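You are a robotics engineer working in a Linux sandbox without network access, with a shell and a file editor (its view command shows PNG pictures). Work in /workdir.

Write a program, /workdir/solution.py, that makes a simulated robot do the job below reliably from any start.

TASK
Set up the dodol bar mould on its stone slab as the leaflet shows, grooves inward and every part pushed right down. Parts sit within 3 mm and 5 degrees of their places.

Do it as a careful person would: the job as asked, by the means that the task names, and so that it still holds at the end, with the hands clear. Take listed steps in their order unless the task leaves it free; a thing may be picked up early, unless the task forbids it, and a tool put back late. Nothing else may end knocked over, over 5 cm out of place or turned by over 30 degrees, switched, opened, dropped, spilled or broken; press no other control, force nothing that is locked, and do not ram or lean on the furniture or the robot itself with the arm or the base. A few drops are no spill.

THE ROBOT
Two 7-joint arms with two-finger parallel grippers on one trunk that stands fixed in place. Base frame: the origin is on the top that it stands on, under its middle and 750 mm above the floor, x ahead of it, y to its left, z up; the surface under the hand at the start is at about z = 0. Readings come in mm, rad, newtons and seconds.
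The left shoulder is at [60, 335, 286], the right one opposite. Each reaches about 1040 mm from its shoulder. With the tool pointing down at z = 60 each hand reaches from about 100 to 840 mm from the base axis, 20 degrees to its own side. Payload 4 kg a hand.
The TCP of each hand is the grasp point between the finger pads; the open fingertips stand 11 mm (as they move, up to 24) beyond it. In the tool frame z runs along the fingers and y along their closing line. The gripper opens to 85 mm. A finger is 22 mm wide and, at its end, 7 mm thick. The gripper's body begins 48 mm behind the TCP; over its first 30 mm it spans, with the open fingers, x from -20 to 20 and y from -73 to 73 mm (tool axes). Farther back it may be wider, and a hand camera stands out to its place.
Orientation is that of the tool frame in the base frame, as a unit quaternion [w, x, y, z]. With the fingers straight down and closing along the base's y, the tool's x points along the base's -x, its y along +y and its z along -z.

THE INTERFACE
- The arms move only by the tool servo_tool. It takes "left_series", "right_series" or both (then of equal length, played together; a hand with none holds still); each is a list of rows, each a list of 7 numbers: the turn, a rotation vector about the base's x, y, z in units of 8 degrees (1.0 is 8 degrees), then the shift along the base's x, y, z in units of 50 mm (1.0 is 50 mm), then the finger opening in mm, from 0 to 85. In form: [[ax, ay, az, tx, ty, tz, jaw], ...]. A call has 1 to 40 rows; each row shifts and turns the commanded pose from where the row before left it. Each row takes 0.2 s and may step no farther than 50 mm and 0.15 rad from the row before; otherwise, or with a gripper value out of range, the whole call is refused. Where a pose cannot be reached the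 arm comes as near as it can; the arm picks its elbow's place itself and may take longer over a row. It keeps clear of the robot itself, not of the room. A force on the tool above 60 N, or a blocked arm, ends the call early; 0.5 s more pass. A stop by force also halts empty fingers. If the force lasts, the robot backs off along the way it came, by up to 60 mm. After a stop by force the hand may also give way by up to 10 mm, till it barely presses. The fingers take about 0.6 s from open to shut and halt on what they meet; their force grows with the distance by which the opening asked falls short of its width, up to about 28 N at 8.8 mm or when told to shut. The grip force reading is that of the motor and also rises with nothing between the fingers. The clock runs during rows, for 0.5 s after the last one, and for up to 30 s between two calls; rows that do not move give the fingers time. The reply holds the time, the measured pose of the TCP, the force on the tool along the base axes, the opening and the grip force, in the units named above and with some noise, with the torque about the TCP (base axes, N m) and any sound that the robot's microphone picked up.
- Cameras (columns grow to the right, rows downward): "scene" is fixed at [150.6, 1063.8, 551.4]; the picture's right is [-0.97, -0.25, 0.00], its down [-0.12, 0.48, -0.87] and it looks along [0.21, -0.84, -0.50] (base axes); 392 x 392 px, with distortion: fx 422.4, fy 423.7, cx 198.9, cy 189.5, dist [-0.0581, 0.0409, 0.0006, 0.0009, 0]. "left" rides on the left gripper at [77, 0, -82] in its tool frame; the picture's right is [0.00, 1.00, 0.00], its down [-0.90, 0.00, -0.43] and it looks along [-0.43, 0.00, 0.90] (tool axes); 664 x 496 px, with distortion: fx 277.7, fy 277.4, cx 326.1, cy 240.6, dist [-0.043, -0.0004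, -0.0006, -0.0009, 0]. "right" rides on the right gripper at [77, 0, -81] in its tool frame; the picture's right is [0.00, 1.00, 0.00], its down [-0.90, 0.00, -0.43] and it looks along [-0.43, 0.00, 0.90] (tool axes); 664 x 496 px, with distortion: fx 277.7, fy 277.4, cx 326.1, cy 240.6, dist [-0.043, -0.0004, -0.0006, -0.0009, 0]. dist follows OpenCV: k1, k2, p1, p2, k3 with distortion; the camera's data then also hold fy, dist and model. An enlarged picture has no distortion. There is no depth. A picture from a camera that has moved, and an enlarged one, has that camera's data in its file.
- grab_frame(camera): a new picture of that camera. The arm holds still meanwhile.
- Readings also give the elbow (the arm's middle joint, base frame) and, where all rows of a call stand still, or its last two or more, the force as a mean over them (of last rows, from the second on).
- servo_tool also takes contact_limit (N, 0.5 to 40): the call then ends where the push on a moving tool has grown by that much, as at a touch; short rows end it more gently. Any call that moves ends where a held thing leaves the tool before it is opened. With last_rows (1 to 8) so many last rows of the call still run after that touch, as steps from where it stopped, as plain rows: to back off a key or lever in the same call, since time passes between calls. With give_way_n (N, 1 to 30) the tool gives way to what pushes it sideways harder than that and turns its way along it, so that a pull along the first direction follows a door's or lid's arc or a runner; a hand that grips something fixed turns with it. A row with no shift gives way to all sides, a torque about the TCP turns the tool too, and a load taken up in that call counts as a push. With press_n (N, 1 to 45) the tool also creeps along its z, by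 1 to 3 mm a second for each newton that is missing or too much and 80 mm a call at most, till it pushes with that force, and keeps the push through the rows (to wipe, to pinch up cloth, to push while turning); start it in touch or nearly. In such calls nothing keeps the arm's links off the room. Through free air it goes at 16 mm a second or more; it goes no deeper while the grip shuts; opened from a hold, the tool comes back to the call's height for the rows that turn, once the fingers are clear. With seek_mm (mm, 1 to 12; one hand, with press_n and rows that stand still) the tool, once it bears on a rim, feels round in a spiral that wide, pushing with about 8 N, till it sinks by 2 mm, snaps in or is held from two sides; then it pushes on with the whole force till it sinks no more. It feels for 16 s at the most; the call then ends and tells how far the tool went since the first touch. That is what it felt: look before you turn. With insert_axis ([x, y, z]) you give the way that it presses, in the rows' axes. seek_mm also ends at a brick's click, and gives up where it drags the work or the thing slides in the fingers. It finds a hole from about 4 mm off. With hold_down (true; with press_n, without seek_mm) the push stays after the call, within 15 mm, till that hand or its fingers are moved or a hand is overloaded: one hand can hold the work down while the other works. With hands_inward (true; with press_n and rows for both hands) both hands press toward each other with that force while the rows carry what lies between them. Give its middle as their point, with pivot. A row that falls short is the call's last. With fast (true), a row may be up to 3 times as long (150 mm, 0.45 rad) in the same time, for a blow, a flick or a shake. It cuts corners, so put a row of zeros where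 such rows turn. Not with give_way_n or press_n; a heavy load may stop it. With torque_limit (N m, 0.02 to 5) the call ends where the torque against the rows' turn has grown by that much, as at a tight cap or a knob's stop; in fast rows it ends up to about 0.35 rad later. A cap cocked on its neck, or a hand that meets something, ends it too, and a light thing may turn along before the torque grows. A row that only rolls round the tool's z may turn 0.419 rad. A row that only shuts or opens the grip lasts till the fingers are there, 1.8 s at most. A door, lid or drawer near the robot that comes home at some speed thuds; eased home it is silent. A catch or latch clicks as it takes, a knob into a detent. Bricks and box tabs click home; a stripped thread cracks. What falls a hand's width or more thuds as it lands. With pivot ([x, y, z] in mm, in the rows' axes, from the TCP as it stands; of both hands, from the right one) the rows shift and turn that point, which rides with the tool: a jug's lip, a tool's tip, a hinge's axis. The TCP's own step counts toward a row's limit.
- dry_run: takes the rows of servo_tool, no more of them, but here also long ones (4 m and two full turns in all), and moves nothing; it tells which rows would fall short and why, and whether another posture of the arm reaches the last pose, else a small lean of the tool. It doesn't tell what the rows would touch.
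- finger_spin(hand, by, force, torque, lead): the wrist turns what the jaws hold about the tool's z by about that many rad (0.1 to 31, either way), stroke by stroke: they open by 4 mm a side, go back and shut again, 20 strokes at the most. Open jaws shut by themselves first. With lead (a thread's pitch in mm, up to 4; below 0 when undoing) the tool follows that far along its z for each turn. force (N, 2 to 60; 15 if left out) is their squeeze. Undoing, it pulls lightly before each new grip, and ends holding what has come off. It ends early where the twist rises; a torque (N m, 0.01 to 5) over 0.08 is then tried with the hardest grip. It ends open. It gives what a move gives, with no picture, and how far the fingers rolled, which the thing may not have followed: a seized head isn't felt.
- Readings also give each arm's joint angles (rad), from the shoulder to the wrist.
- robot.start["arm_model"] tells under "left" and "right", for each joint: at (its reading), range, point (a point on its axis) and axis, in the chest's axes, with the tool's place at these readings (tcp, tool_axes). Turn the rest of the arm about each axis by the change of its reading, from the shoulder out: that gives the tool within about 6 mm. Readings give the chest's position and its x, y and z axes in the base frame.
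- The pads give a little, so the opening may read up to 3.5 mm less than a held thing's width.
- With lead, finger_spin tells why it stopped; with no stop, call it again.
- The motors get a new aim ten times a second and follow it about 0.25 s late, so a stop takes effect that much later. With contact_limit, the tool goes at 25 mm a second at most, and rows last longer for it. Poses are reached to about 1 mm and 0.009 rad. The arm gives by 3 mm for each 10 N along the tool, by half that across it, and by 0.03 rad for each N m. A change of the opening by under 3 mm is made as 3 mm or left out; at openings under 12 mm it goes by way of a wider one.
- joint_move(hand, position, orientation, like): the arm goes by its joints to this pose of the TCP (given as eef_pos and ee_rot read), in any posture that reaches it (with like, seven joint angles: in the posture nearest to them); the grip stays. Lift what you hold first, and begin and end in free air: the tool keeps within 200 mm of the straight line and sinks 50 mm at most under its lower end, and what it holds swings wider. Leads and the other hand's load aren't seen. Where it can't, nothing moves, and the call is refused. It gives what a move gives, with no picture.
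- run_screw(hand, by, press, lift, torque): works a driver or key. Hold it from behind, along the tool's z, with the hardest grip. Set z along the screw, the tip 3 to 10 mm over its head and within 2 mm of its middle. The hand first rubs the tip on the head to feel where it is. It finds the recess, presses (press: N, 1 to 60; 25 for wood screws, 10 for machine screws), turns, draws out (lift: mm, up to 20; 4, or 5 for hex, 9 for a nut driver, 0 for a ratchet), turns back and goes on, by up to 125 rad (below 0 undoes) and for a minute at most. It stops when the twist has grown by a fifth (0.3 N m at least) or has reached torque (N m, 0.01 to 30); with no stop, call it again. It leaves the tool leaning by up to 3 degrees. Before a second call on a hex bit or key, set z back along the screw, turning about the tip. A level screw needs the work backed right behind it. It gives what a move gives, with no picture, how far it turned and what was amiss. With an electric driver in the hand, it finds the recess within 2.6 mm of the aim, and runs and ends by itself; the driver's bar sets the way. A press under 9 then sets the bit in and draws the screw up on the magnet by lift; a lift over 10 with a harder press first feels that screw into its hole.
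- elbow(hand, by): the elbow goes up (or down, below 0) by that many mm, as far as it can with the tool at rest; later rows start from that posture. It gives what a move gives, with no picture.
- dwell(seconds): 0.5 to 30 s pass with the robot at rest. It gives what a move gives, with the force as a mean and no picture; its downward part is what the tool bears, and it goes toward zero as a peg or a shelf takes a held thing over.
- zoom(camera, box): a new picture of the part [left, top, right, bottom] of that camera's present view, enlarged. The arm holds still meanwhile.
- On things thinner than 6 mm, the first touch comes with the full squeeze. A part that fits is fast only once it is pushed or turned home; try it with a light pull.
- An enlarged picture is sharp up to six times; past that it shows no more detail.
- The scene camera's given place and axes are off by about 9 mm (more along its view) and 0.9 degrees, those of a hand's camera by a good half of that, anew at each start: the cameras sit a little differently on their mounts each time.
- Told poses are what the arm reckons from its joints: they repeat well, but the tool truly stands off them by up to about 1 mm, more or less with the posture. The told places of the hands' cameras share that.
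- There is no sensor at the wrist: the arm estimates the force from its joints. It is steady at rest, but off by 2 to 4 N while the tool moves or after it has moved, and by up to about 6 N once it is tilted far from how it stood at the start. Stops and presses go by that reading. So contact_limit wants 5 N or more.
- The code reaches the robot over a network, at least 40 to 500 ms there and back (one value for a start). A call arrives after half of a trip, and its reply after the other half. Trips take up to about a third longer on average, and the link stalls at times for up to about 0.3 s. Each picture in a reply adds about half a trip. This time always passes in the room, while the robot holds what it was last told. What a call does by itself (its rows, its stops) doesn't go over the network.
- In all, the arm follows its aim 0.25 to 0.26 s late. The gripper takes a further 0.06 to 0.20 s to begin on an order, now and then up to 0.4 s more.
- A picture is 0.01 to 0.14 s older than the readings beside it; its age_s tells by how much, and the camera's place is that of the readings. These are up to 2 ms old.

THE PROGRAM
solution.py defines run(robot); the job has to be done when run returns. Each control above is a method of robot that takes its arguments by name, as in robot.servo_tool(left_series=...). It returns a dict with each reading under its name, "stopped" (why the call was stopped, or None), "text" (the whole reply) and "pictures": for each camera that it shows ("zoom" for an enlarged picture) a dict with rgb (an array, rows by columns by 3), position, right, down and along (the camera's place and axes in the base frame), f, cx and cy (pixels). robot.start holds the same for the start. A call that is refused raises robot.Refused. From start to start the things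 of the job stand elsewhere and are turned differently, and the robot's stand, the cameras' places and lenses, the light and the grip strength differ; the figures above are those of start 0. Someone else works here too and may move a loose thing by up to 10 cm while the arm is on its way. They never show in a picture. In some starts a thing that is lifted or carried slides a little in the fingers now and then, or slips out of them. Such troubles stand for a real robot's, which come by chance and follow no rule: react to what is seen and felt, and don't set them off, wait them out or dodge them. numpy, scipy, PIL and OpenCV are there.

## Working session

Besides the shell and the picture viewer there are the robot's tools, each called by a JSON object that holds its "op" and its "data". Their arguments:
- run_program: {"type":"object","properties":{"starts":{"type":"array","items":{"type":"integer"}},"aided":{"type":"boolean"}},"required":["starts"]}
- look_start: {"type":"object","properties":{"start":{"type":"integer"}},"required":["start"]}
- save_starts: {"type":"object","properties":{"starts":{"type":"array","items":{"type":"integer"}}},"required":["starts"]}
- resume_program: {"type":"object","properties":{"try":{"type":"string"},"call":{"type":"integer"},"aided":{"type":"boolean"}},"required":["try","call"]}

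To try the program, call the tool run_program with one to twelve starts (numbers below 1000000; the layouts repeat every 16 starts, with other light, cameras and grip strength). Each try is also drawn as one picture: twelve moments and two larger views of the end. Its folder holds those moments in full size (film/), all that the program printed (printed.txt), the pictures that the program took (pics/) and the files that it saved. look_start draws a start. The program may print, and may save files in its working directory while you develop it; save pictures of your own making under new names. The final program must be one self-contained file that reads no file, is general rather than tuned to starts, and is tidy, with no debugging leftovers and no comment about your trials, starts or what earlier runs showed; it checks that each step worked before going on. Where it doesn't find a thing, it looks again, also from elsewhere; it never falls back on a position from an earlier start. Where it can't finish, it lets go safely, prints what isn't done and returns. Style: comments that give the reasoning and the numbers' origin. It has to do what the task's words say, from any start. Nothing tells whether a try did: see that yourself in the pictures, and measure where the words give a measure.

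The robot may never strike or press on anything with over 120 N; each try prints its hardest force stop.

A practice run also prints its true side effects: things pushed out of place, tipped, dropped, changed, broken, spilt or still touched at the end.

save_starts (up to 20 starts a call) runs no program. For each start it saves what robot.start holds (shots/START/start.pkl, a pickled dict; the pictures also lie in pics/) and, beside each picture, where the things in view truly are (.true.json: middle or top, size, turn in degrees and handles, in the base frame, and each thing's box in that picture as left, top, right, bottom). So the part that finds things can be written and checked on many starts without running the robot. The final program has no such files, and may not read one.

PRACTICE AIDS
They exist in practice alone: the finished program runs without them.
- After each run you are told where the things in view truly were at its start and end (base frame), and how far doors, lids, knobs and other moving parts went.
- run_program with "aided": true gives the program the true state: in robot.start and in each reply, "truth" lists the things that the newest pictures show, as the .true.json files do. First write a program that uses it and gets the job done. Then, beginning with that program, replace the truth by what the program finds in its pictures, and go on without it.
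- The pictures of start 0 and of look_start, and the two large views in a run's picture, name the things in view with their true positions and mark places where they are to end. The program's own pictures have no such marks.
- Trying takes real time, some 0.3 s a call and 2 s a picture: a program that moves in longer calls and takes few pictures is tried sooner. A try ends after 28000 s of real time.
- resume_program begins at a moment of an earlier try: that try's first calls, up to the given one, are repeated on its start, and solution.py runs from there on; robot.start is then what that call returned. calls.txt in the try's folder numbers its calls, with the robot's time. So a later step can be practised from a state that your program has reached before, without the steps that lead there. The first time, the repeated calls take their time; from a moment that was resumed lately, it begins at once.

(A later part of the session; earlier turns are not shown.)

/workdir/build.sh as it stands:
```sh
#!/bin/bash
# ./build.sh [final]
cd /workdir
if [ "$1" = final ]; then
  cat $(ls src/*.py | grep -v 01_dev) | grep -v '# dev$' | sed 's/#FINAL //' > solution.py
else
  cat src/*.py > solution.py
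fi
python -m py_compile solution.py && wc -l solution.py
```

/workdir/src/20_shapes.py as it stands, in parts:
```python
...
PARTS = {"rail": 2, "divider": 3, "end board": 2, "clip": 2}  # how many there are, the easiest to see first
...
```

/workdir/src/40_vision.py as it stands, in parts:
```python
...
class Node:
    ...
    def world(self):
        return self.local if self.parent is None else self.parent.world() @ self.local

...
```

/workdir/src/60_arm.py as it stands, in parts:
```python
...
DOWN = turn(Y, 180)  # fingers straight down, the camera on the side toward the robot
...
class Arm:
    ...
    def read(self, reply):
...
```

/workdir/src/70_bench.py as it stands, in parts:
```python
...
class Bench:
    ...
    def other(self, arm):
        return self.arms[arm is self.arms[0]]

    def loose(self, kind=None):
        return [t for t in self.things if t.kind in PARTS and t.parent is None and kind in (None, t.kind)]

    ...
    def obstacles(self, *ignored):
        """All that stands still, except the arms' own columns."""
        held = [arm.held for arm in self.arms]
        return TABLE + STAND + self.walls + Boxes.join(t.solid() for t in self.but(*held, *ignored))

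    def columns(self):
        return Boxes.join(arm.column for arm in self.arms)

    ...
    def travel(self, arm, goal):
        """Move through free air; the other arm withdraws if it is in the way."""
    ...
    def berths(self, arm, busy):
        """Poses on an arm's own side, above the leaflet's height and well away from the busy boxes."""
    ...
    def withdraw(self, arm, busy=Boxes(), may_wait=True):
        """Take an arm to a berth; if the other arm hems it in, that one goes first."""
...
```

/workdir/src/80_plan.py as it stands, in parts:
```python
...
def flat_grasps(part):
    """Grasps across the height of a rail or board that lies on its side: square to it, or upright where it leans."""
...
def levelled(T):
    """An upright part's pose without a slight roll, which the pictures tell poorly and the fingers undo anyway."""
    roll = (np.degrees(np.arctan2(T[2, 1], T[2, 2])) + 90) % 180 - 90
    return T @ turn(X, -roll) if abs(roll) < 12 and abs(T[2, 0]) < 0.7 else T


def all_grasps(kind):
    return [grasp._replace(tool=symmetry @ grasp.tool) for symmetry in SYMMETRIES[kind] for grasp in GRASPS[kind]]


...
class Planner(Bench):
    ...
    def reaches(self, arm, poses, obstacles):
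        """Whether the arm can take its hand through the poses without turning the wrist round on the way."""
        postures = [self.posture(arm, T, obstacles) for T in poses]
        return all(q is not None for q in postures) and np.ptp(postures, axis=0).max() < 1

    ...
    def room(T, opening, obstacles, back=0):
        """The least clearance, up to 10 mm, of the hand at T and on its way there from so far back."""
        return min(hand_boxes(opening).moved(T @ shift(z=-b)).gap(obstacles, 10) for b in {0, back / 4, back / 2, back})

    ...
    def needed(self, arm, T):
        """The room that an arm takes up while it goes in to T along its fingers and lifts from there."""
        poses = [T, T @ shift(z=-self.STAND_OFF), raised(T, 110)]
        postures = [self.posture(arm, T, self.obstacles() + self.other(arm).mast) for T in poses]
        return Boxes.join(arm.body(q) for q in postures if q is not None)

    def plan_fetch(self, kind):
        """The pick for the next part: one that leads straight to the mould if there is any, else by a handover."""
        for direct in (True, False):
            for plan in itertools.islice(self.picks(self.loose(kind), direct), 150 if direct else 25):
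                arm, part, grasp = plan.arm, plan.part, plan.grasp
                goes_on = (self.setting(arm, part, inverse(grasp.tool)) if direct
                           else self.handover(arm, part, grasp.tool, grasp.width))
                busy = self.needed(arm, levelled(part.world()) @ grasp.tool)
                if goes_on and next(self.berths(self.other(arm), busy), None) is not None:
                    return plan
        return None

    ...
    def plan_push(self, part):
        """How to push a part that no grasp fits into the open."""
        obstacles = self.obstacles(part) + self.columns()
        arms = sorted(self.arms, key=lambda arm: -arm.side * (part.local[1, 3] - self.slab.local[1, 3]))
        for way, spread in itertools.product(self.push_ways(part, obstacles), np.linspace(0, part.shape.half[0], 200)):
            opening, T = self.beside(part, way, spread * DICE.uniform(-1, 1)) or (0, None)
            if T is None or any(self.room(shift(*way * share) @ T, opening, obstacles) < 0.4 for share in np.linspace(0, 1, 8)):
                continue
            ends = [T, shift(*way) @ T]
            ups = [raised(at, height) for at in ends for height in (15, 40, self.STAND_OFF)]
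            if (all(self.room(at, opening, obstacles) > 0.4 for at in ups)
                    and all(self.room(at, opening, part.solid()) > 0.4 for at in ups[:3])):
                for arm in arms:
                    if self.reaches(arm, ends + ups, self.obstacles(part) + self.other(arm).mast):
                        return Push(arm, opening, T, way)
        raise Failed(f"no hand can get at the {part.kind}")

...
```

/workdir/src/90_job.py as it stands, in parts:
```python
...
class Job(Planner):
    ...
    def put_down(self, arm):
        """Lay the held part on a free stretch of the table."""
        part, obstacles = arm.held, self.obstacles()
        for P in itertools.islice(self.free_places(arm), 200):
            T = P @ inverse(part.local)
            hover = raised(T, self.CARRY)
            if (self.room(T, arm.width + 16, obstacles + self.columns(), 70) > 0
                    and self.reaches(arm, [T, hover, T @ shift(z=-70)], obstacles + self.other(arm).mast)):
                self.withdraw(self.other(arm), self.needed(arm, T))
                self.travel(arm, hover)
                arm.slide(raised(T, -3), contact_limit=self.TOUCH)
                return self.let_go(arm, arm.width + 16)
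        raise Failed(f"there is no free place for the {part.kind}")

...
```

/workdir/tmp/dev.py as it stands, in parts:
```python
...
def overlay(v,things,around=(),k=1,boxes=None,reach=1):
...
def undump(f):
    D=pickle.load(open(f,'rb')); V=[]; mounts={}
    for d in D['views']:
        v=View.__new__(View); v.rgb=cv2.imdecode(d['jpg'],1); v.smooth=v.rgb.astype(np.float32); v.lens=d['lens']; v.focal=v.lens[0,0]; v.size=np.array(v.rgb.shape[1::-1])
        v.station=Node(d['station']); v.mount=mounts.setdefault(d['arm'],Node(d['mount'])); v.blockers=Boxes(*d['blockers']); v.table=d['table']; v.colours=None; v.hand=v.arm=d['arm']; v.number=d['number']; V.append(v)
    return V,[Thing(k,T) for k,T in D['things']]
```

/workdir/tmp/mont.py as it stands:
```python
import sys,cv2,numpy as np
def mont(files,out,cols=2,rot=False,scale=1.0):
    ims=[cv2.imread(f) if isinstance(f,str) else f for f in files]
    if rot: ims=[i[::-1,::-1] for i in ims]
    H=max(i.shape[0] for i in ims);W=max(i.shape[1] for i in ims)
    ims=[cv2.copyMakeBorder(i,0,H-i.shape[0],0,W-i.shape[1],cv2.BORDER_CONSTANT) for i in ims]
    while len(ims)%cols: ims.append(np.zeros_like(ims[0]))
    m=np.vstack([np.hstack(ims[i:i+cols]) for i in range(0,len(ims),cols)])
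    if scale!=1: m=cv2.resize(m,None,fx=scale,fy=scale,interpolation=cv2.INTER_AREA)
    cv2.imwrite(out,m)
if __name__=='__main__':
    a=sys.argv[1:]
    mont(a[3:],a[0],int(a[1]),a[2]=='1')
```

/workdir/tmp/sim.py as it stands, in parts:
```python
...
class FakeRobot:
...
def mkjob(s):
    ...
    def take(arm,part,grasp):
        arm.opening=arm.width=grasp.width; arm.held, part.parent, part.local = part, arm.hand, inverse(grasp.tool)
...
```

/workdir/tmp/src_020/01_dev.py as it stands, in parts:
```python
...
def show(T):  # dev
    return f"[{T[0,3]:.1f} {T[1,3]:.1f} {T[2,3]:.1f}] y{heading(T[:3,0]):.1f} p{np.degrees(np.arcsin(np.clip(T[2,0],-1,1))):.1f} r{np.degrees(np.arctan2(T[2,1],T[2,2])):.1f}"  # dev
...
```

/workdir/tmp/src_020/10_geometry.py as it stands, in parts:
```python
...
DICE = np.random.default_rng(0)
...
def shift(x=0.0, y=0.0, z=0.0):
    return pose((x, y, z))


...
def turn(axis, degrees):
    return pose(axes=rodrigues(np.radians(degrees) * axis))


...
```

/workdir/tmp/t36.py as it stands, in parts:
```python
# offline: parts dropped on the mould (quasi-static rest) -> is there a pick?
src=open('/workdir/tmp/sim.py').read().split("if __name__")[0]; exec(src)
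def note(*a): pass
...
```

```bash
cd /workdir && cat tmp/sim.py | head -70; cat tmp/simall.sh
```

```text
# offline planner test on the fitted true layouts
exec(open('/workdir/tmp/dev.py').read())
class FakeRobot:
    class Refused(Exception): pass
    def __init__(s,start): s.start=start
def mkjob(s):
    start=pickle.load(open(f'/workdir/shots/{s}/start.pkl','rb'))
    j=Job(FakeRobot(start)); G=pickle.load(open(f'/workdir/data/gt{s}.pkl','rb'))
    j.things=[Thing(k,l) for k,l in G['T']]; j.slab=j.things[0]; y=j.slab.local[1,3]; j.span=y+np.array([-500,500])
    c=G['leaf']['centre']; j.things.append(Thing('leaflet',shift(c[0]-96.5,c[1])@turn(Z,G['leaf']['yaw'])@STANDING['leaflet']))
    j.walls=Boxes.spanning((-400,1000,y-900,y-600,0,1500),(c[0]+103,1200,-1200,1200,0,1500))
    for t in [t for t in j.things if t.kind=='tray']:
        j.things.append(Thing('rests' if t.local[1,3]>y else 'fins',np.eye(4),t))
    def put(arm,T,q=None):
        arm.q=q if q is not None else min(arm.postures(T),key=lambda q:np.abs(q-arm.q).sum()); arm.stands_at(T); arm.aim=T
    for arm in j.arms:
        arm.swing=lambda T,q,arm=arm: (put(arm,T,q), SW.append('swing'))
        def slide(*goals,arm=arm,jaw=None,**k):
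            put(arm,goals[-1])
        arm.slide=slide
        def grip(jaw,arm=arm): arm.jaw=jaw; arm.opening=jaw
        arm.grip=grip
    def take(arm,part,grasp):
        arm.opening=arm.width=grasp.width; arm.held, part.parent, part.local = part, arm.hand, inverse(grasp.tool)
    j.take=take; j.photo=lambda *a:None; j.check_loose=lambda *a:None; j.fit_held=lambda *a:None; j.check_mould=lambda *a:None; j.measure=lambda *a:None
    j.insert=lambda arm,slot:(arm.slide(j.above(arm,slot,0)),True)[1]
    def seated(arm,part,slot): assert j.admit(part)
    j.check_seated=seated
    return j
SW=[]
def draw(*a): pass
_note=note
def note(*a):
    if a[0].strip() not in ('miss',): _note(*a)
if __name__=='__main__':
  for s in map(int,sys.argv[1:]):
    print('=== ',s); j=mkjob(s); SW.clear()
    try:
        for arm in j.arms: j.withdraw(arm)
        while j.next_kind(): j.add_part(j.next_kind())
        for arm in j.arms: j.lift(arm)
        for arm in j.arms: j.withdraw(arm)
    except Failed as f: print('FAILED',f)
    print(len(SW),'swings')
cd /workdir
OMP_NUM_THREADS=1 python tmp/sim.py 0 1 2 3 4 5 6 7 > tmp/o1 2>&1 &
OMP_NUM_THREADS=1 python tmp/sim.py 8 9 10 11 12 13 14 15 > tmp/o2 2>&1; wait
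cat tmp/o1 tmp/o2 > tmp/oall
```

```bash
cd /workdir && cat > tmp/t39.py <<'E'
# put_down from random holds
__name__='x'; exec(open('/workdir/tmp/sim.py').read())
note=lambda *a:None
for s in map(int,sys.argv[1:]):
    out=[]
    for k in range(10):
        j=mkjob(s)
        for arm in j.arms: j.withdraw(arm)
        arm=j.arms[k%2]; kind=list(PARTS)[DICE.integers(4)] if k>3 else 'clip'; part=j.loose(kind)[0]
        part.local=part.local@turn(X,90); G=all_grasps(kind)+flat_grasps(part); g=G[DICE.integers(len(G))]
        j.travel(arm,shift(360,arm.side*20,200)@turn(X,-arm.side*45*(k%3>0))@turn(Z,180)@DOWN)
        j.take(arm,part,g); t0=time.time()
        try: j.put_down(arm); out.append('ok%.0f'%(time.time()-t0))
        except Failed as f: out.append(f'{kind} {show(g.tool)} {g.width}: {f}')
    print(s,out,flush=True)
E
export OMP_NUM_THREADS=1 OPENBLAS_NUM_THREADS=1; (python tmp/t39.py 0 2 4 > tmp/o1 2>&1 & python tmp/t39.py 6 7 9 > tmp/o2 2>&1; wait); cat tmp/o1 tmp/o2 | cut -c1-600; bash tmp/simall.sh; grep -c "swings" tmp/oall; grep -i "failed\|error" tmp/oall
```

```text
0 ['ok0', 'ok0', "clip [-53.9 0.0 12.7] y180.0 p-45.0 r180.0 15.6: the right arm can't withdraw", 'ok0', 'ok0', 'ok0', "rail [-26.2 -0.0 19.8] y-0.0 p15.0 r-180.0 20: the right arm can't withdraw", 'ok0', 'ok0', 'ok0']
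Traceback (most recent call last):
  File "/workdir/tmp/t39.py", line 13, in <module>
    try: j.put_down(arm); out.append('ok%.0f'%(time.time()-t0))
         ~~~~~~~~~~^^^^^
  File "/workdir/src/90_job.py", line 161, in put_down
    return self.let_go(arm, arm.width + 16)
           ~~~~~~~~~~~^^^^^^^^^^^^^^^^^^^^^
  File "/workdir/src/90_job.py", line 97, in let_go
    arm.slide(arm.tool() @ shift(z=-back), pace=20)
    ~~~~~~~~~^^^^^^^^^^^^^^^^^^^^^^^^^^^^^^^^^^^^^^
  File "<string>", line 19, in slide
  File "<string>", line 15, in put
ValueError: min() iterable argument is empty
6 ['ok0', 'ok0', 'ok0', 'ok0', 'ok0', 'ok0', 'ok0', 'ok0', 'ok0', 'ok0']
7 ['ok0', 'ok0', 'ok0', 'ok0', 'ok0', 'ok0', 'ok0', 'ok0', 'ok0', 'ok0']
9 ['ok0', 'ok0', 'ok0', 'ok0', 'ok0', 'ok0', 'ok0', 'ok0', 'ok0', 'ok0']
16
```

```bash
cd /workdir && python - <<'E'
p='src/80_plan.py'; s=open(p).read()
s=s.replace('''    def plan_fetch(self, kind):''','''    def leaves_berth(self, arm, T):
        """Whether the other arm has somewhere to go while this one works at T."""
        return next(self.berths(self.other(arm), self.needed(arm, T)), None) is not None

    def plan_fetch(self, kind):''')
s=s.replace('''                busy = self.needed(arm, levelled(part.world()) @ grasp.tool)
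                if goes_on and next(self.berths(self.other(arm), busy), None) is not None:
''','''                if goes_on and self.leaves_berth(arm, levelled(part.world()) @ grasp.tool):
''')
s=s.replace('''                    if self.reaches(arm, ends + ups, self.obstacles(part) + self.other(arm).mast):
                        return''','''                    if self.reaches(arm, ends + ups, self.obstacles(part) + self.other(arm).mast) and self.leaves_berth(arm, T):
                        return''')
open(p,'w').write(s)
p='src/90_job.py'; s=open(p).read()
s=s.replace('''            if (self.room(T, arm.width + 16, obstacles + self.columns(), 70) > 0
                    and self.reaches(arm, [T, hover, T @ shift(z=-70)], obstacles + self.other(arm).mast)):
''','''            if (self.room(T, arm.width + 16, obstacles + self.columns(), 70) > 0
                    and self.reaches(arm, [T, hover, T @ shift(z=-70)], obstacles + self.other(arm).mast)
                    and self.leaves_berth(arm, T)):
''')
open(p,'w').write(s)
E
sed -i 's/except Failed as f/except (Failed,ValueError) as f/' tmp/t39.py
export OMP_NUM_THREADS=1 OPENBLAS_NUM_THREADS=1; (python tmp/t39.py 0 2 4 10 11 > tmp/o1 2>&1 & python tmp/t39.py 1 3 5 8 15 > tmp/o2 2>&1; wait); cat tmp/o1 tmp/o2 | cut -c1-400; ./build.sh
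```

```text
0 ['ok0', 'ok0', 'ok1', 'ok0', 'ok0', 'ok0', 'ok0', 'ok0', 'ok0', 'ok0']
2 ['ok0', 'ok0', 'ok0', 'ok0', 'ok0', 'ok0', 'ok0', 'ok0', 'clip [-4.0 -0.0 29.3] y-0.0 p30.0 r-180.0 12: min() iterable argument is empty', 'ok0']
4 ['ok0', 'ok0', 'ok0', 'ok0', 'ok0', 'ok0', 'ok0', 'ok0', 'ok0', 'ok0']
10 ['ok0', 'ok0', 'ok0', 'ok0', 'ok0', 'ok0', 'ok0', 'ok0', 'ok0', 'ok0']
11 ['ok0', 'ok0', 'ok0', 'ok0', 'ok0', 'ok0', 'ok0', 'ok0', 'ok0', 'ok0']
1 ['ok0', 'ok0', 'ok0', 'ok0', 'ok0', 'ok0', 'ok0', 'ok0', 'ok0', 'ok0']
3 ['ok0', 'ok0', 'ok0', 'ok0', 'ok0', 'ok0', 'ok0', 'ok0', 'ok0', 'ok0']
5 ['ok0', 'ok0', 'ok0', 'ok0', 'ok0', 'ok0', 'ok0', 'ok0', 'ok0', 'ok0']
8 ['ok0', 'ok0', 'ok0', 'ok0', 'ok0', 'ok0', 'ok0', 'ok0', 'ok0', 'ok0']
15 ['ok0', 'ok0', 'ok0', 'ok0', 'ok0', 'ok0', 'ok0', 'ok0', 'ok0', 'ok0']
2144 solution.py
```

{"op": "run_program", "data": {"starts": [112,113,114,115,116,117,118,119,120,121,122,124]}}

```text
start 112: the program ran to its end; ended at 780 s after 328 calls; force stops 0; side effects: none; picture: runs/023_start112/film.png
truly, at the start (base frame, mm): stone mould slab middle [402.0, 192.0, 26.0], turned -94.0 degrees; grooved side rail middle [162.0, 503.0, 27.0], turned 127.0 degrees; grooved side rail middle [529.0, 462.0, 17.0], turned 88.0 degrees; end board middle [404.0, -130.0, 29.0], turned -99.0 degrees; end board middle [532.0, -165.0, 6.0], turned 98.0 degrees; mould divider middle [236.0, -105.0, 34.0], turned -99.0 degrees; mould divider middle [290.0, -113.0, 34.0], turned -99.0 degrees; mould divider middle [345.0, -121.0, 34.0], turned -99.0 degrees; tie clip middle [294.0, 541.0, 25.0], turned 105.0 degrees; tie clip middle [383.0, 464.0, 27.0], turned -66.0 degrees; bar mould parts board middle [345.0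, 487.0, 11.0], turned -90.0 degrees; bar mould parts board middle [345.0, -121.0, 10.0], turned -99.0 degrees; bar mould leaflet middle [637.0, 269.0, 133.0], turned -92.0 degrees
truly, at the end (base frame, mm): stone mould slab middle [402.0, 192.0, 26.0], turned -94.0 degrees; grooved side rail middle [457.0, 188.0, 48.0], turned -94.0 degrees; grooved side rail middle [348.0, 196.0, 48.0], turned -94.0 degrees; end board middle [409.0, 274.0, 48.0], turned 176.0 degrees; end board middle [397.0, 110.0, 48.0], turned -4.0 degrees; mould divider middle [403.0, 192.0, 53.0], turned 176.0 degrees; mould divider middle [400.0, 153.0, 53.0], turned 175.0 degrees; mould divider middle [406.0, 231.0, 53.0], turned 176.0 degrees; tie clip middle [411.0, 297.0, 74.0], turned -4.0 degrees; tie clip middle [395.0, 87.0, 74.0], turned -5.0 degrees; bar mould parts board middle [345.0, 487.0, 11.0], turned -90.0 degrees; bar mould parts board middle [344.0, -121.0, 10.0], turned -99.0 degrees; bar mould leaflet middle [637.0, 269.0, 133.0], turned -92.0 degrees
The mould is set up.

start 113: the program ran to its end; ended at 914 s after 394 calls; force stops 0; side effects: none; picture: runs/023_start113/film.png
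truly, at the start (base frame, mm): stone mould slab middle [396.0, -56.0, 26.0], turned -92.0 degrees; grooved side rail middle [238.0, 316.0, 29.0], turned 80.0 degrees; grooved side rail middle [312.0, 216.0, 29.0], turned -101.0 degrees; end board middle [367.0, -437.0, 29.0], turned -5.0 degrees; end board middle [453.0, -300.0, 29.0], turned -4.0 degrees; mould divider middle [240.0, -364.0, 34.0], turned -89.0 degrees; mould divider middle [295.0, -363.0, 34.0], turned -89.0 degrees; mould divider middle [350.0, -362.0, 34.0], turned -89.0 degrees; tie clip middle [370.0, 235.0, 27.0], turned -91.0 degrees; tie clip middle [442.0, 263.0, 27.0], turned -117.0 degrees; bar mould leaflet middle [625.0, 2.0, 133.0], turned -89.0 degrees; bar mould parts board middle [350.0, -362.0, 10.0], turned -89.0 degrees; bar mould parts board middle [315.0, 236.0, 11.0], turned -91.0 degrees
truly, at the end (base frame, mm): stone mould slab middle [396.0, -56.0, 26.0], turned -92.0 degrees; grooved side rail middle [451.0, -57.0, 48.0], turned -92.0 degrees; grooved side rail middle [341.0, -53.0, 48.0], turned -92.0 degrees; end board middle [392.0, -137.0, 48.0], turned -2.0 degrees; end board middle [400.0, 27.0, 48.0], turned -2.0 degrees; mould divider middle [394.0, -94.0, 53.0], turned -2.0 degrees; mould divider middle [396.0, -55.0, 53.0], turned -2.0 degrees; mould divider middle [398.0, -16.0, 53.0], turned -2.0 degrees; tie clip middle [401.0, 49.0, 74.0], turned 178.0 degrees; tie clip middle [391.0, -160.0, 74.0], turned 178.0 degrees; bar mould parts board middle [350.0, -362.0, 10.0], turned -89.0 degrees; bar mould parts board middle [315.0, 236.0, 11.0], turned -91.0 degrees; bar mould leaflet middle [625.0, 2.0, 133.0], turned -89.0 degrees
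Mishap: the rail slipped out of the fingers.
Mishap: the rail isn't where it was.
The mould is set up.

start 114: the program ran to its end; ended at 622 s after 290 calls; force stops 0; side effects: none; picture: runs/023_start114/film.png
truly, at the start (base frame, mm): stone mould slab middle [292.0, -47.0, 26.0], turned 14.0 degrees; grooved side rail middle [238.0, 324.0, 29.0], turned -105.0 degrees; grooved side rail middle [291.0, 338.0, 29.0], turned -100.0 degrees; end board middle [425.0, -407.0, 29.0], turned 162.0 degrees; end board middle [466.0, -247.0, 29.0], turned 134.0 degrees; mould divider middle [235.0, -312.0, 34.0], turned -90.0 degrees; mould divider middle [290.0, -312.0, 34.0], turned -90.0 degrees; mould divider middle [345.0, -312.0, 34.0], turned -90.0 degrees; tie clip middle [392.0, 369.0, 27.0], turned -88.0 degrees; tie clip middle [389.0, 258.0, 25.0], turned -177.0 degrees; bar mould leaflet middle [625.0, 22.0, 133.0], turned -90.0 degrees; bar mould parts board middle [345.0, -312.0, 10.0], turned -90.0 degrees; bar mould parts board middle [320.0, 332.0, 11.0], turned -100.0 degrees
truly, at the end (base frame, mm): stone mould slab middle [292.0, -47.0, 26.0], turned 14.0 degrees; grooved side rail middle [279.0, 7.0, 48.0], turned 14.0 degrees; grooved side rail middle [306.0, -100.0, 48.0], turned -166.0 degrees; end board middle [372.0, -27.0, 48.0], turned 104.0 degrees; end board middle [213.0, -66.0, 48.0], turned 104.0 degrees; mould divider middle [255.0, -56.0, 53.0], turned -76.0 degrees; mould divider middle [293.0, -46.0, 53.0], turned -76.0 degrees; mould divider middle [330.0, -37.0, 53.0], turned 104.0 degrees; tie clip middle [191.0, -71.0, 74.0], turned -76.0 degrees; tie clip middle [395.0, -22.0, 74.0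], turned 104.0 degrees; bar mould parts board middle [320.0, 332.0, 11.0], turned -100.0 degrees; bar mould parts board middle [345.0, -312.0, 10.0], turned -90.0 degrees; bar mould leaflet middle [625.0, 22.0, 133.0], turned -90.0 degrees
The mould is set up.

start 115: the program ran to its end; ended at 651 s after 284 calls; force stops 0; side effects: none; picture: runs/023_start115/film.png
truly, at the start (base frame, mm): stone mould slab middle [377.0, -220.0, 26.0], turned 5.0 degrees; grooved side rail middle [133.0, 131.0, 26.0], turned 118.0 degrees; grooved side rail middle [312.0, 113.0, 29.0], turned -99.0 degrees; end board middle [315.0, -448.0, 29.0], turned 174.0 degrees; end board middle [482.0, -557.0, 29.0], turned -90.0 degrees; mould divider middle [252.0, -555.0, 34.0], turned -90.0 degrees; mould divider middle [307.0, -555.0, 34.0], turned -90.0 degrees; mould divider middle [362.0, -556.0, 34.0], turned -90.0 degrees; tie clip middle [412.0, 169.0, 25.0], turned -1.0 degrees; tie clip middle [468.0, 11.0, 25.0], turned -110.0 degrees; bar mould parts board middle [362.0, -556.0, 10.0], turned -90.0 degrees; bar mould parts board middle [342.0, 109.0, 11.0], turned -99.0 degrees; bar mould leaflet middle [630.0, -213.0, 133.0], turned -90.0 degrees
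truly, at the end (base frame, mm): stone mould slab middle [377.0, -220.0, 26.0], turned 5.0 degrees; grooved side rail middle [372.0, -165.0, 48.0], turned 5.0 degrees; grooved side rail middle [382.0, -275.0, 48.0], turned -175.0 degrees; end board middle [458.0, -213.0, 48.0], turned 95.0 degrees; end board middle [295.0, -228.0, 48.0], turned 95.0 degrees; mould divider middle [338.0, -223.0, 53.0], turned 95.0 degrees; mould divider middle [377.0, -220.0, 53.0], turned 95.0 degrees; mould divider middle [415.0, -216.0, 53.0], turned 95.0 degrees; tie clip middle [482.0, -211.0, 74.0], turned -85.0 degrees; tie clip middle [273.0, -230.0, 74.0], turned 95.0 degrees; bar mould parts board middle [362.0, -556.0, 10.0], turned -90.0 degrees; bar mould parts board middle [342.0, 109.0, 11.0], turned -99.0 degrees
The mould is set up.

start 116: the program ran to its end; ended at 584 s after 287 calls; force stops 0; side effects: none; picture: runs/023_start116/film.png
truly, at the start (base frame, mm): stone mould slab middle [381.0, -1.0, 26.0], turned -85.0 degrees; grooved side rail middle [202.0, 379.0, 29.0], turned 105.0 degrees; grooved side rail middle [328.0, 312.0, 29.0], turned -88.0 degrees; end board middle [305.0, -191.0, 29.0], turned 164.0 degrees; end board middle [510.0, -271.0, 21.0], turned -88.0 degrees; mould divider middle [235.0, -312.0, 34.0], turned -90.0 degrees; mould divider middle [290.0, -312.0, 34.0], turned -90.0 degrees; mould divider middle [345.0, -312.0, 34.0], turned -90.0 degrees; tie clip middle [385.0, 311.0, 27.0], turned -94.0 degrees; tie clip middle [481.0, 294.0, 25.0], turned 18.0 degrees; bar mould leaflet middle [641.0, -40.0, 133.0], turned -90.0 degrees; bar mould parts board middle [345.0, -312.0, 10.0], turned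 -90.0 degrees; bar mould parts board middle [330.0, 316.0, 11.0], turned -94.0 degrees
truly, at the end (base frame, mm): stone mould slab middle [381.0, -1.0, 26.0], turned -85.0 degrees; grooved side rail middle [326.0, -5.0, 48.0], turned 95.0 degrees; grooved side rail middle [436.0, 4.0, 48.0], turned -85.0 degrees; end board middle [373.0, 81.0, 48.0], turned -175.0 degrees; end board middle [387.0, -82.0, 48.0], turned 5.0 degrees; mould divider middle [385.0, -39.0, 53.0], turned 5.0 degrees; mould divider middle [381.0, 0.0, 53.0], turned 5.0 degrees; mould divider middle [377.0, 38.0, 53.0], turned -175.0 degrees; tie clip middle [372.0, 104.0, 74.0], turned -175.0 degrees; tie clip middle [389.0, -105.0, 74.0], turned 5.0 degrees; bar mould parts board middle [345.0, -312.0, 10.0], turned -90.0 degrees; bar mould parts board middle [330.0, 316.0, 11.0], turned -94.0 degrees
The mould is set up.

start 117: the program ran to its end; ended at 577 s after 285 calls; force stops 0; side effects: none; picture: runs/023_start117/film.png
truly, at the start (base frame, mm): stone mould slab middle [296.0, -59.0, 26.0], turned -98.0 degrees; grooved side rail middle [101.0, 235.0, 27.0], turned -171.0 degrees; grooved side rail middle [268.0, 259.0, 29.0], turned -93.0 degrees; end board middle [371.0, -369.0, 29.0], turned -90.0 degrees; end board middle [403.0, -312.0, 29.0], turned -93.0 degrees; mould divider middle [201.0, -369.0, 34.0], turned -90.0 degrees; mould divider middle [256.0, -369.0, 34.0], turned -90.0 degrees; mould divider middle [311.0, -369.0, 34.0], turned -90.0 degrees; tie clip middle [353.0, 254.0, 27.0], turned -93.0 degrees; tie clip middle [456.0, 332.0, 21.0], turned -3.0 degrees; bar mould leaflet middle [588.0, -48.0, 133.0], turned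 -88.0 degrees; bar mould parts board middle [311.0, -369.0, 10.0], turned -90.0 degrees; bar mould parts board middle [298.0, 257.0, 11.0], turned -93.0 degrees
truly, at the end (base frame, mm): stone mould slab middle [296.0, -59.0, 26.0], turned -98.0 degrees; grooved side rail middle [241.0, -52.0, 48.0], turned 82.0 degrees; grooved side rail middle [351.0, -67.0, 48.0], turned -98.0 degrees; end board middle [285.0, -140.0, 48.0], turned -8.0 degrees; end board middle [307.0, 22.0, 48.0], turned 172.0 degrees; mould divider middle [291.0, -98.0, 53.0], turned -8.0 degrees; mould divider middle [297.0, -59.0, 53.0], turned -8.0 degrees; mould divider middle [301.0, -21.0, 53.0], turned 172.0 degrees; tie clip middle [310.0, 44.0, 74.0], turned 172.0 degrees; tie clip middle [282.0, -163.0, 74.0], turned -8.0 degrees; bar mould parts board middle [311.0, -369.0, 10.0], turned -90.0 degrees; bar mould parts board middle [298.0, 257.0, 11.0], turned -93.0 degrees
The mould is set up.

start 118: the program ran to its end; ended at 608 s after 279 calls; force stops 0; side effects: none; picture: runs/023_start118/film.png
truly, at the start (base frame, mm): stone mould slab middle [358.0, -240.0, 26.0], turned -173.0 degrees; grooved side rail middle [143.0, 87.0, 26.0], turned -128.0 degrees; grooved side rail middle [329.0, 106.0, 29.0], turned 87.0 degrees; end board middle [384.0, -623.0, 29.0], turned 150.0 degrees; end board middle [468.0, -530.0, 29.0], turned -94.0 degrees; mould divider middle [238.0, -515.0, 34.0], turned -94.0 degrees; mould divider middle [293.0, -518.0, 34.0], turned -94.0 degrees; mould divider middle [348.0, -522.0, 34.0], turned -94.0 degrees; tie clip middle [390.0, 157.0, 27.0], turned -78.0 degrees; tie clip middle [493.0, 192.0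, 21.0], turned 119.0 degrees; bar mould parts board middle [348.0, -522.0, 10.0], turned -94.0 degrees; bar mould leaflet middle [634.0, -224.0, 133.0], turned -89.0 degrees; bar mould parts board middle [337.0, 146.0, 11.0], turned -78.0 degrees
truly, at the end (base frame, mm): stone mould slab middle [358.0, -240.0, 26.0], turned -173.0 degrees; grooved side rail middle [365.0, -295.0, 48.0], turned -173.0 degrees; grooved side rail middle [352.0, -186.0, 48.0], turned 7.0 degrees; end board middle [440.0, -230.0, 48.0], turned 97.0 degrees; end board middle [277.0, -250.0, 48.0], turned -83.0 degrees; mould divider middle [320.0, -245.0, 53.0], turned 97.0 degrees; mould divider middle [359.0, -240.0, 53.0], turned 97.0 degrees; mould divider middle [397.0, -235.0, 53.0], turned 97.0 degrees; tie clip middle [255.0, -253.0, 74.0], turned -83.0 degrees; tie clip middle [463.0, -228.0, 74.0], turned 97.0 degrees; bar mould parts board middle [348.0, -522.0, 10.0], turned -94.0 degrees; bar mould parts board middle [337.0, 146.0, 11.0], turned -78.0 degrees
The mould is set up.

start 119: the program ran to its end; ended at 659 s after 279 calls; force stops 0; side effects: none; picture: runs/023_start119/film.png
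truly, at the start (base frame, mm): stone mould slab middle [378.0, -105.0, 26.0], turned -92.0 degrees; grooved side rail middle [155.0, 140.0, 27.0], turned -119.0 degrees; grooved side rail middle [300.0, 229.0, 29.0], turned -88.0 degrees; end board middle [415.0, -530.0, 29.0], turned -95.0 degrees; end board middle [454.0, -377.0, 29.0], turned -103.0 degrees; mould divider middle [236.0, -449.0, 34.0], turned -89.0 degrees; mould divider middle [291.0, -448.0, 34.0], turned -89.0 degrees; mould divider middle [346.0, -447.0, 34.0], turned -89.0 degrees; tie clip middle [444.0, 170.0, 21.0], turned 20.0 degrees; tie clip middle [476.0, 254.0, 25.0], turned 160.0 degrees; bar mould parts board middle [346.0, -447.0, 10.0], turned -89.0 degrees; bar mould leaflet middle [639.0, -154.0, 133.0], turned -91.0 degrees; bar mould parts board middle [330.0, 230.0, 11.0], turned -88.0 degrees
truly, at the end (base frame, mm): stone mould slab middle [378.0, -105.0, 26.0], turned -92.0 degrees; grooved side rail middle [323.0, -103.0, 48.0], turned 88.0 degrees; grooved side rail middle [433.0, -107.0, 48.0], turned -92.0 degrees; end board middle [375.0, -187.0, 48.0], turned 178.0 degrees; end board middle [380.0, -23.0, 48.0], turned 178.0 degrees; mould divider middle [376.0, -144.0, 53.0], turned -2.0 degrees; mould divider middle [379.0, -66.0, 53.0], turned -2.0 degrees; mould divider middle [378.0, -105.0, 53.0], turned -2.0 degrees; tie clip middle [374.0, -211.0, 74.0], turned -2.0 degrees; tie clip middle [381.0, -1.0, 74.0], turned 178.0 degrees; bar mould parts board middle [346.0, -447.0, 10.0], turned -89.0 degrees; bar mould parts board middle [330.0, 230.0, 11.0], turned -88.0 degrees
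The mould is set up.

start 120: the program ran to its end; ended at 711 s after 285 calls; force stops 0; side effects: none; picture: runs/023_start120/film.png
truly, at the start (base frame, mm): stone mould slab middle [300.0, -66.0, 26.0], turned 9.0 degrees; grooved side rail middle [202.0, 243.0, 29.0], turned 80.0 degrees; grooved side rail middle [290.0, 270.0, 29.0], turned -92.0 degrees; end board middle [388.0, -336.0, 29.0], turned 74.0 degrees; end board middle [330.0, -279.0, 29.0], turned -112.0 degrees; mould divider middle [239.0, -399.0, 34.0], turned -93.0 degrees; mould divider middle [294.0, -402.0, 34.0], turned -93.0 degrees; mould divider middle [348.0, -404.0, 34.0], turned -93.0 degrees; tie clip middle [361.0, 282.0, 27.0], turned -98.0 degrees; tie clip middle [449.0, 267.0, 26.0], turned -19.0 degrees; bar mould leaflet middle [626.0, -13.0, 133.0], turned -88.0 degrees; bar mould parts board middle [348.0, -404.0, 10.0], turned -93.0 degrees; bar mould parts board middle [307.0, 290.0, 11.0], turned -98.0 degrees
truly, at the end (base frame, mm): stone mould slab middle [300.0, -66.0, 26.0], turned 9.0 degrees; grooved side rail middle [292.0, -11.0, 48.0], turned 9.0 degrees; grooved side rail middle [309.0, -120.0, 48.0], turned -171.0 degrees; end board middle [220.0, -79.0, 48.0], turned -81.0 degrees; end board middle [381.0, -51.0, 48.0], turned 99.0 degrees; mould divider middle [262.0, -71.0, 53.0], turned 99.0 degrees; mould divider middle [339.0, -59.0, 53.0], turned 99.0 degrees; mould divider middle [300.0, -65.0, 53.0], turned 99.0 degrees; tie clip middle [197.0, -83.0, 74.0], turned 99.0 degrees; tie clip middle [404.0, -49.0, 74.0], turned -81.0 degrees; bar mould parts board middle [348.0, -404.0, 10.0], turned -93.0 degrees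; bar mould parts board middle [307.0, 290.0, 11.0], turned -98.0 degrees; bar mould leaflet middle [626.0, -13.0, 133.0], turned -88.0 degrees
The mould is set up.

start 121: the program ran to its end; ended at 603 s after 293 calls; force stops 0; side effects: none; picture: runs/023_start121/film.png
truly, at the start (base frame, mm): stone mould slab middle [360.0, -20.0, 26.0], turned -180.0 degrees; grooved side rail middle [247.0, 351.0, 29.0], turned -103.0 degrees; grooved side rail middle [338.0, 327.0, 29.0], turned -108.0 degrees; end board middle [430.0, -400.0, 29.0], turned -124.0 degrees; end board middle [513.0, -261.0, 27.0], turned 180.0 degrees; mould divider middle [235.0, -312.0, 34.0], turned -90.0 degrees; mould divider middle [290.0, -312.0, 34.0], turned -90.0 degrees; mould divider middle [345.0, -312.0, 34.0], turned -90.0 degrees; tie clip middle [400.0, 293.0, 27.0], turned -98.0 degrees; tie clip middle [509.0, 372.0, 21.0], turned 13.0 degrees; bar mould parts board middle [345.0, -312.0, 10.0], turned -90.0 degrees; bar mould leaflet middle [636.0, 14.0, 133.0], turned -90.0 degrees; bar mould parts board middle [345.0, 300.0, 11.0], turned -98.0 degrees
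truly, at the end (base frame, mm): stone mould slab middle [360.0, -20.0, 26.0], turned -180.0 degrees; grooved side rail middle [359.0, 34.0, 48.0], turned 0.0 degrees; grooved side rail middle [359.0, -76.0, 48.0], turned -180.0 degrees; end board middle [277.0, -21.0, 48.0], turned 90.0 degrees; end board middle [441.0, -20.0, 48.0], turned 90.0 degrees; mould divider middle [320.0, -21.0, 53.0], turned -90.0 degrees; mould divider middle [359.0, -21.0, 53.0], turned -90.0 degrees; mould divider middle [398.0, -20.0, 53.0], turned 90.0 degrees; tie clip middle [464.0, -21.0, 74.0], turned 90.0 degrees; tie clip middle [254.0, -21.0, 74.0], turned 90.0 degrees; bar mould parts board middle [345.0, 300.0, 11.0], turned -98.0 degrees; bar mould parts board middle [345.0, -312.0, 10.0], turned -90.0 degrees
The mould is set up.

start 122: the program ran to its end; ended at 1174 s after 441 calls; force stops 0; side effects: none; picture: runs/023_start122/film.png
truly, at the start (base frame, mm): stone mould slab middle [405.0, -109.0, 26.0], turned -82.0 degrees; grooved side rail middle [146.0, 213.0, 28.0], turned -19.0 degrees; grooved side rail middle [298.0, 211.0, 29.0], turned -99.0 degrees; end board middle [428.0, -462.0, 29.0], turned -101.0 degrees; end board middle [512.0, -363.0, 21.0], turned 89.0 degrees; mould divider middle [235.0, -412.0, 34.0], turned -90.0 degrees; mould divider middle [290.0, -412.0, 34.0], turned -90.0 degrees; mould divider middle [345.0, -412.0, 34.0], turned -90.0 degrees; tie clip middle [379.0, 119.0, 16.0], turned -137.0 degrees; tie clip middle [459.0, 281.0, 22.0], turned 95.0 degrees; bar mould leaflet middle [634.0, -43.0, 133.0], turned -92.0 degrees; bar mould parts board middle [327.0, 206.0, 11.0], turned -99.0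 degrees; bar mould parts board middle [345.0, -412.0, 10.0], turned -90.0 degrees
truly, at the end (base frame, mm): stone mould slab middle [405.0, -109.0, 26.0], turned -82.0 degrees; grooved side rail middle [351.0, -117.0, 48.0], turned 98.0 degrees; grooved side rail middle [460.0, -101.0, 48.0], turned -82.0 degrees; end board middle [394.0, -27.0, 48.0], turned -172.0 degrees; end board middle [418.0, -190.0, 48.0], turned 8.0 degrees; mould divider middle [411.0, -147.0, 53.0], turned 9.0 degrees; mould divider middle [406.0, -109.0, 53.0], turned -171.0 degrees; mould divider middle [400.0, -70.0, 53.0], turned -172.0 degrees; tie clip middle [390.0, -6.0, 74.0], turned -171.0 degrees; tie clip middle [421.0, -213.0, 74.0], turned -172.0 degrees; bar mould parts board middle [346.0, -412.0, 10.0], turned -90.0 degrees; bar mould parts board middle [327.0, 206.0, 11.0], turned -99.0 degrees
Mishap: the end board slipped out of the fingers.
Mishap: the divider slipped out of the fingers.
Mishap: the divider slipped out of the fingers.
The mould is set up.

start 124: the program ran to its end; ended at 1032 s after 342 calls; force stops 0; side effects: none; picture: runs/023_start124/film.png
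truly, at the start (base frame, mm): stone mould slab middle [292.0, -71.0, 26.0], turned 160.0 degrees; grooved side rail middle [149.0, 199.0, 29.0], turned -82.0 degrees; grooved side rail middle [251.0, 241.0, 29.0], turned -101.0 degrees; end board middle [298.0, -307.0, 29.0], turned -169.0 degrees; end board middle [404.0, -460.0, 29.0], turned -118.0 degrees; mould divider middle [191.0, -387.0, 34.0], turned -89.0 degrees; mould divider middle [246.0, -386.0, 34.0], turned -89.0 degrees; mould divider middle [301.0, -385.0, 34.0], turned -89.0 degrees; tie clip middle [341.0, 229.0, 27.0], turned -91.0 degrees; tie clip middle [449.0, 263.0, 21.0], turned 162.0 degrees; bar mould leaflet middle [588.0, -44.0, 133.0], turned -90.0 degrees; bar mould parts board middle [301.0, -385.0, 10.0], turned -89.0 degrees; bar mould parts board middle [286.0, 229.0, 11.0], turned -91.0 degrees
truly, at the end (base frame, mm): stone mould slab middle [292.0, -71.0, 26.0], turned 160.0 degrees; grooved side rail middle [311.0, -20.0, 48.0], turned -20.0 degrees; grooved side rail middle [273.0, -123.0, 48.0], turned 160.0 degrees; end board middle [216.0, -43.0, 48.0], turned 70.0 degrees; end board middle [369.0, -100.0, 48.0], turned -110.0 degrees; mould divider middle [255.0, -58.0, 53.0], turned 70.0 degrees; mould divider middle [292.0, -71.0, 53.0], turned 70.0 degrees; mould divider middle [329.0, -85.0, 53.0], turned 70.0 degrees; tie clip middle [194.0, -35.0, 74.0], turned -110.0 degrees; tie clip middle [391.0, -109.0, 74.0], turned -110.0 degrees; bar mould parts board middle [301.0, -385.0, 10.0], turned -89.0 degrees; bar mould parts board middle [286.0, 229.0, 11.0], turned -91.0 degrees; bar mould leaflet middle [588.0, -44.0, 133.0], turned -90.0 degrees
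Mishap: the slab is nowhere to be seen.
The mould is set up.
```

```bash
cd /workdir && grep -n "slab again\|FAILED\|calibrated" runs/023_start124/log.txt | cut -c1-130; echo; grep -B8 -A8 "isn't where" runs/023_start113/log.txt | cut -c1-150; echo; grep -h "slab again" runs/023*/log.txt | sed 's/.*again //' | cut -d' ' -f1 | sort | tr '\n' ' '; ls runs/023_start112/pics | tail -8
```

```text
1:[   69 p18] calibrated left 0.96 [-4.5 -2.3  2.5] [291.3 -70.7 26.9] y159.9 p-0.0 r-0.0
2:[   70 p18] calibrated right 0.98 [ 4.99 -0.28  1.53] [290.9 -73.7 26.6] y159.7 p-0.0 r0.0
3:[   74 p18] slab again 0.79 [290.7 -73.3 25.6] y159.7 p-0.0 r0.1
172:[  603 p96] slab again 0.77 [290.8 -73.7 25.7] y159.7 p-0.0 r0.1
173:[  611 p96] FAILED the slab is nowhere to be seen
174:[  663 p112] slab again 0.8 [290.9 -73.6 25.9] y159.9 p-0.0 r0.0
186:[  714 p118] slab again 0.77 [290.7 -73.8 25.9] y159.7 p-0.0 r0.0

[  239 p42]    down 0.53 [-1.9  1.5  7.5] [-0.09 -0.18  0.52 -0.28 -0.12 -0.19]
[  240 p42]    pressed 0.53 [-4.7  4.3 19.2] [-0.09 -0.18  0.52 -0.28 -0.12 -0.19]
[  243 p44]    seated 0.98 [-0.06 -0.04  0.34 -0.54  0.01 -0.08]
[  250 p44] pick rail [327.4 213.9 27.7] y79.1 p-0.1 r61.4 left cost -17.34 grasp [-54.0 5.6 3.1] y-180.0 p-0.0 r-118.6 62
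[  253 p45]    sees True rail 0.98 99 [327.5 214.5 27.8] y79.0 p0.3 r61.9
[  253 p45]    sees False clip 0.98 83
[  253 p45]    sees False clip 0.0 0
[  256 p46]    sees True rail 0.15 99 [327.5 214.5 27.8] y79.0 p0.3 r62.0
[  256 p46] FAILED the rail isn't where it was
[  307 p62] slab again 0.96 [395.9 -54.5 26.8] y-92.6 p0.0 r0.0
[  308 p62] placed rail 0.97 [-0.27  0.09  0.38 -0.12 -0.09 -0.06]
[  309 p62] furniture [('slab', '[395.8 -54.5 26.8] y-92.5 p0.0 r0.0'), ('leaflet', '[527.7 2.4 6.9] y-89.5 p-0.1 r-30.1'), ('tray', '[315.2 236.4 8.6
 [ 728.11 1200.    750.  ]]
[  309 p62] likely divider 0.97 [239.5 -362.5 35.2] y91.0 p-0.5 r-0.2
[  309 p62] likely divider 0.97 [294.5 -361.9 34.7] y90.9 p-0.7 r-0.0
[  309 p62] likely divider 0.97 [349.8 -361.3 34.7] y-89.4 p0.2 r0.2
[  309 p62] likely end board 0.95 [453.6 -298.7 30.1] y-4.0 p-0.0 r-0.7

0.77 0.77 0.79 0.8 0.89 0.89 0.9 0.91 0.92 0.92 0.92 0.92 0.93 0.93 0.93 0.93 0.94 0.94 0.95 0.96 0.96 0.96 0.97 0.97 0.97 0.98 0.98 0.99 0.99 0.99 0.99 368_left.json
368_left.png
371_right.json
371_right.png
373_right.json
373_right.png
375_right.json
375_right.png
```

```bash
cd /workdir && export OMP_NUM_THREADS=1; grep "placed" runs/023_start124/log.txt | cut -c1-100 | tail -9; grep "found\|seated\|  slab" runs/023_start124/log.txt | cut -c1-110; python - <<'E'
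exec(open('/workdir/tmp/dev.py').read())
import glob
V,T=undump(glob.glob('runs/023_start124/d018*')[0])
W=[v for v in V if v.number in (8,9,16,17)]
ims=[overlay(v,[T[0]],T,k=1) for v in W[:4]]
a=[cv2.imread(f'runs/023_start113/v04{i}_pick.jpg') for i in (5,6)]
cv2.imwrite('tmp/m.jpg',np.vstack([np.hstack(ims[:2]),np.hstack(ims[2:4]),np.hstack(a)]))
E
```

```text
[  723 p118] placed rail 0.8 [-0.65 -0.47 -0.19 -0.76  0.19 -0.23]
[  723 p118] placed rail 0.77 [ 0.46 -0.33 -0.03 -0.17 -0.15 -0.15]
[  723 p118] placed divider 0.87 [-0.28 -0.47  0.24 -0.07 -0.04 -0.01]
[  723 p118] placed divider 0.92 [-0.19  0.38  0.5  -0.03 -0.02  0.04]
[  723 p118] placed divider 0.94 [-0.09  0.57  0.49  0.11 -0.01 -0.02]
[  723 p118] placed end board 0.89 [-0.    0.19  0.24  0.11 -0.05 -0.04]
[  723 p118] placed end board 0.96 [-0.5   0.47  0.51  0.25  0.02 -0.12]
[  723 p118] placed clip 0.96 [0.76 0.9  0.58 0.83 0.03 0.04]
[  723 p118] placed clip 0.98 [-0.41  0.3   0.1   0.03 -0.01 -0.04]
[  144 p18] found rail [148.3 198.7 28.3] y98.2 p-0.1 r0.3 (0.9386400605209536, 778)
[  146 p18] found rail [250.3 241.0 27.4] y-100.6 p0.1 r180.0 (0.9662100372158668, 704)
[  148 p18] found divider [190.1 -388.9 35.0] y-88.2 p0.9 r0.3 (0.9360902255639098, 266)
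[  149 p18] found divider [244.1 -387.2 33.2] y91.3 p-0.4 r0.6 (0.9116481482541483, 304)
[  150 p18] found divider [300.0 -386.0 35.3] y90.9 p0.1 r0.3 (0.95265106074244, 278)
[  151 p18] found end board [297.5 -308.2 29.8] y-168.5 p-0.2 r0.8 (0.9700387193968422, 380)
[  153 p18] found end board [402.9 -461.4 29.0] y-118.4 p0.1 r0.5 (0.8997232935974124, 342)
[  156 p18] found clip [449.1 264.0 21.0] y-18.1 p-4.0 r0.5 (0.9591938321136957, 417)
[  157 p18] found clip [340.8 229.4 26.3] y89.5 p0.4 r-1.5 (0.934457602832736, 442)
[  197 p22]    slab 1.0 [290.4 -72.5 25.6] y159.7 p-0.0 r0.1
[  210 p26]    seated 0.99 [-0.23  0.18  0.51 -0.72 -0.01  0.  ]
[  232 p30]    slab 0.93 [290.1 -71.5 25.6] y159.7 p-0.0 r0.1
[  245 p34]    seated 1.0 [ 0.16 -0.13  0.27  0.56  0.1  -0.12]
[  271 p38]    slab 0.94 [290.6 -71.9 25.6] y159.8 p-0.0 r0.1
[  283 p42]    seated 0.99 [ 0.42  0.53  0.36  0.36 -0.   -0.31]
[  311 p46]    slab 0.92 [291.8 -72.6 25.6] y159.8 p-0.0 r0.1
[  327 p50]    seated 0.86 [-0.93  0.16  0.53 -0.9   0.2  -0.18]
[  363 p54]    slab 0.9 [291.3 -72.8 25.7] y159.8 p-0.0 r0.1
[  377 p58]    seated 1.0 [-0.68  0.78  0.5   0.18  0.15 -0.02]
[  423 p62]    slab 0.93 [291.9 -73.3 25.7] y159.7 p-0.0 r0.1
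[  437 p66]    seated 1.0 [-0.86  0.56  0.61  0.3   0.26 -0.11]
[  490 p70]    slab 0.89 [291.5 -72.9 25.7] y159.9 p-0.0 r0.1
[  503 p74]    seated 1.0 [-0.65 -0.34  0.64 -0.08  0.17 -0.07]
[  541 p78]    slab 0.92 [290.5 -72.0 25.7] y159.8 p-0.0 r0.1
[  551 p82]    seated 0.92 [ 0.86  0.83  0.14  0.13  0.16 -0.09]
[  565 p86]    slab 0.93 [291.0 -72.5 25.7] y159.7 p-0.0 r0.1
[  577 p90]    seated 0.98 [-0.3   0.46  0.6   0.41  0.17 -0.22]
```

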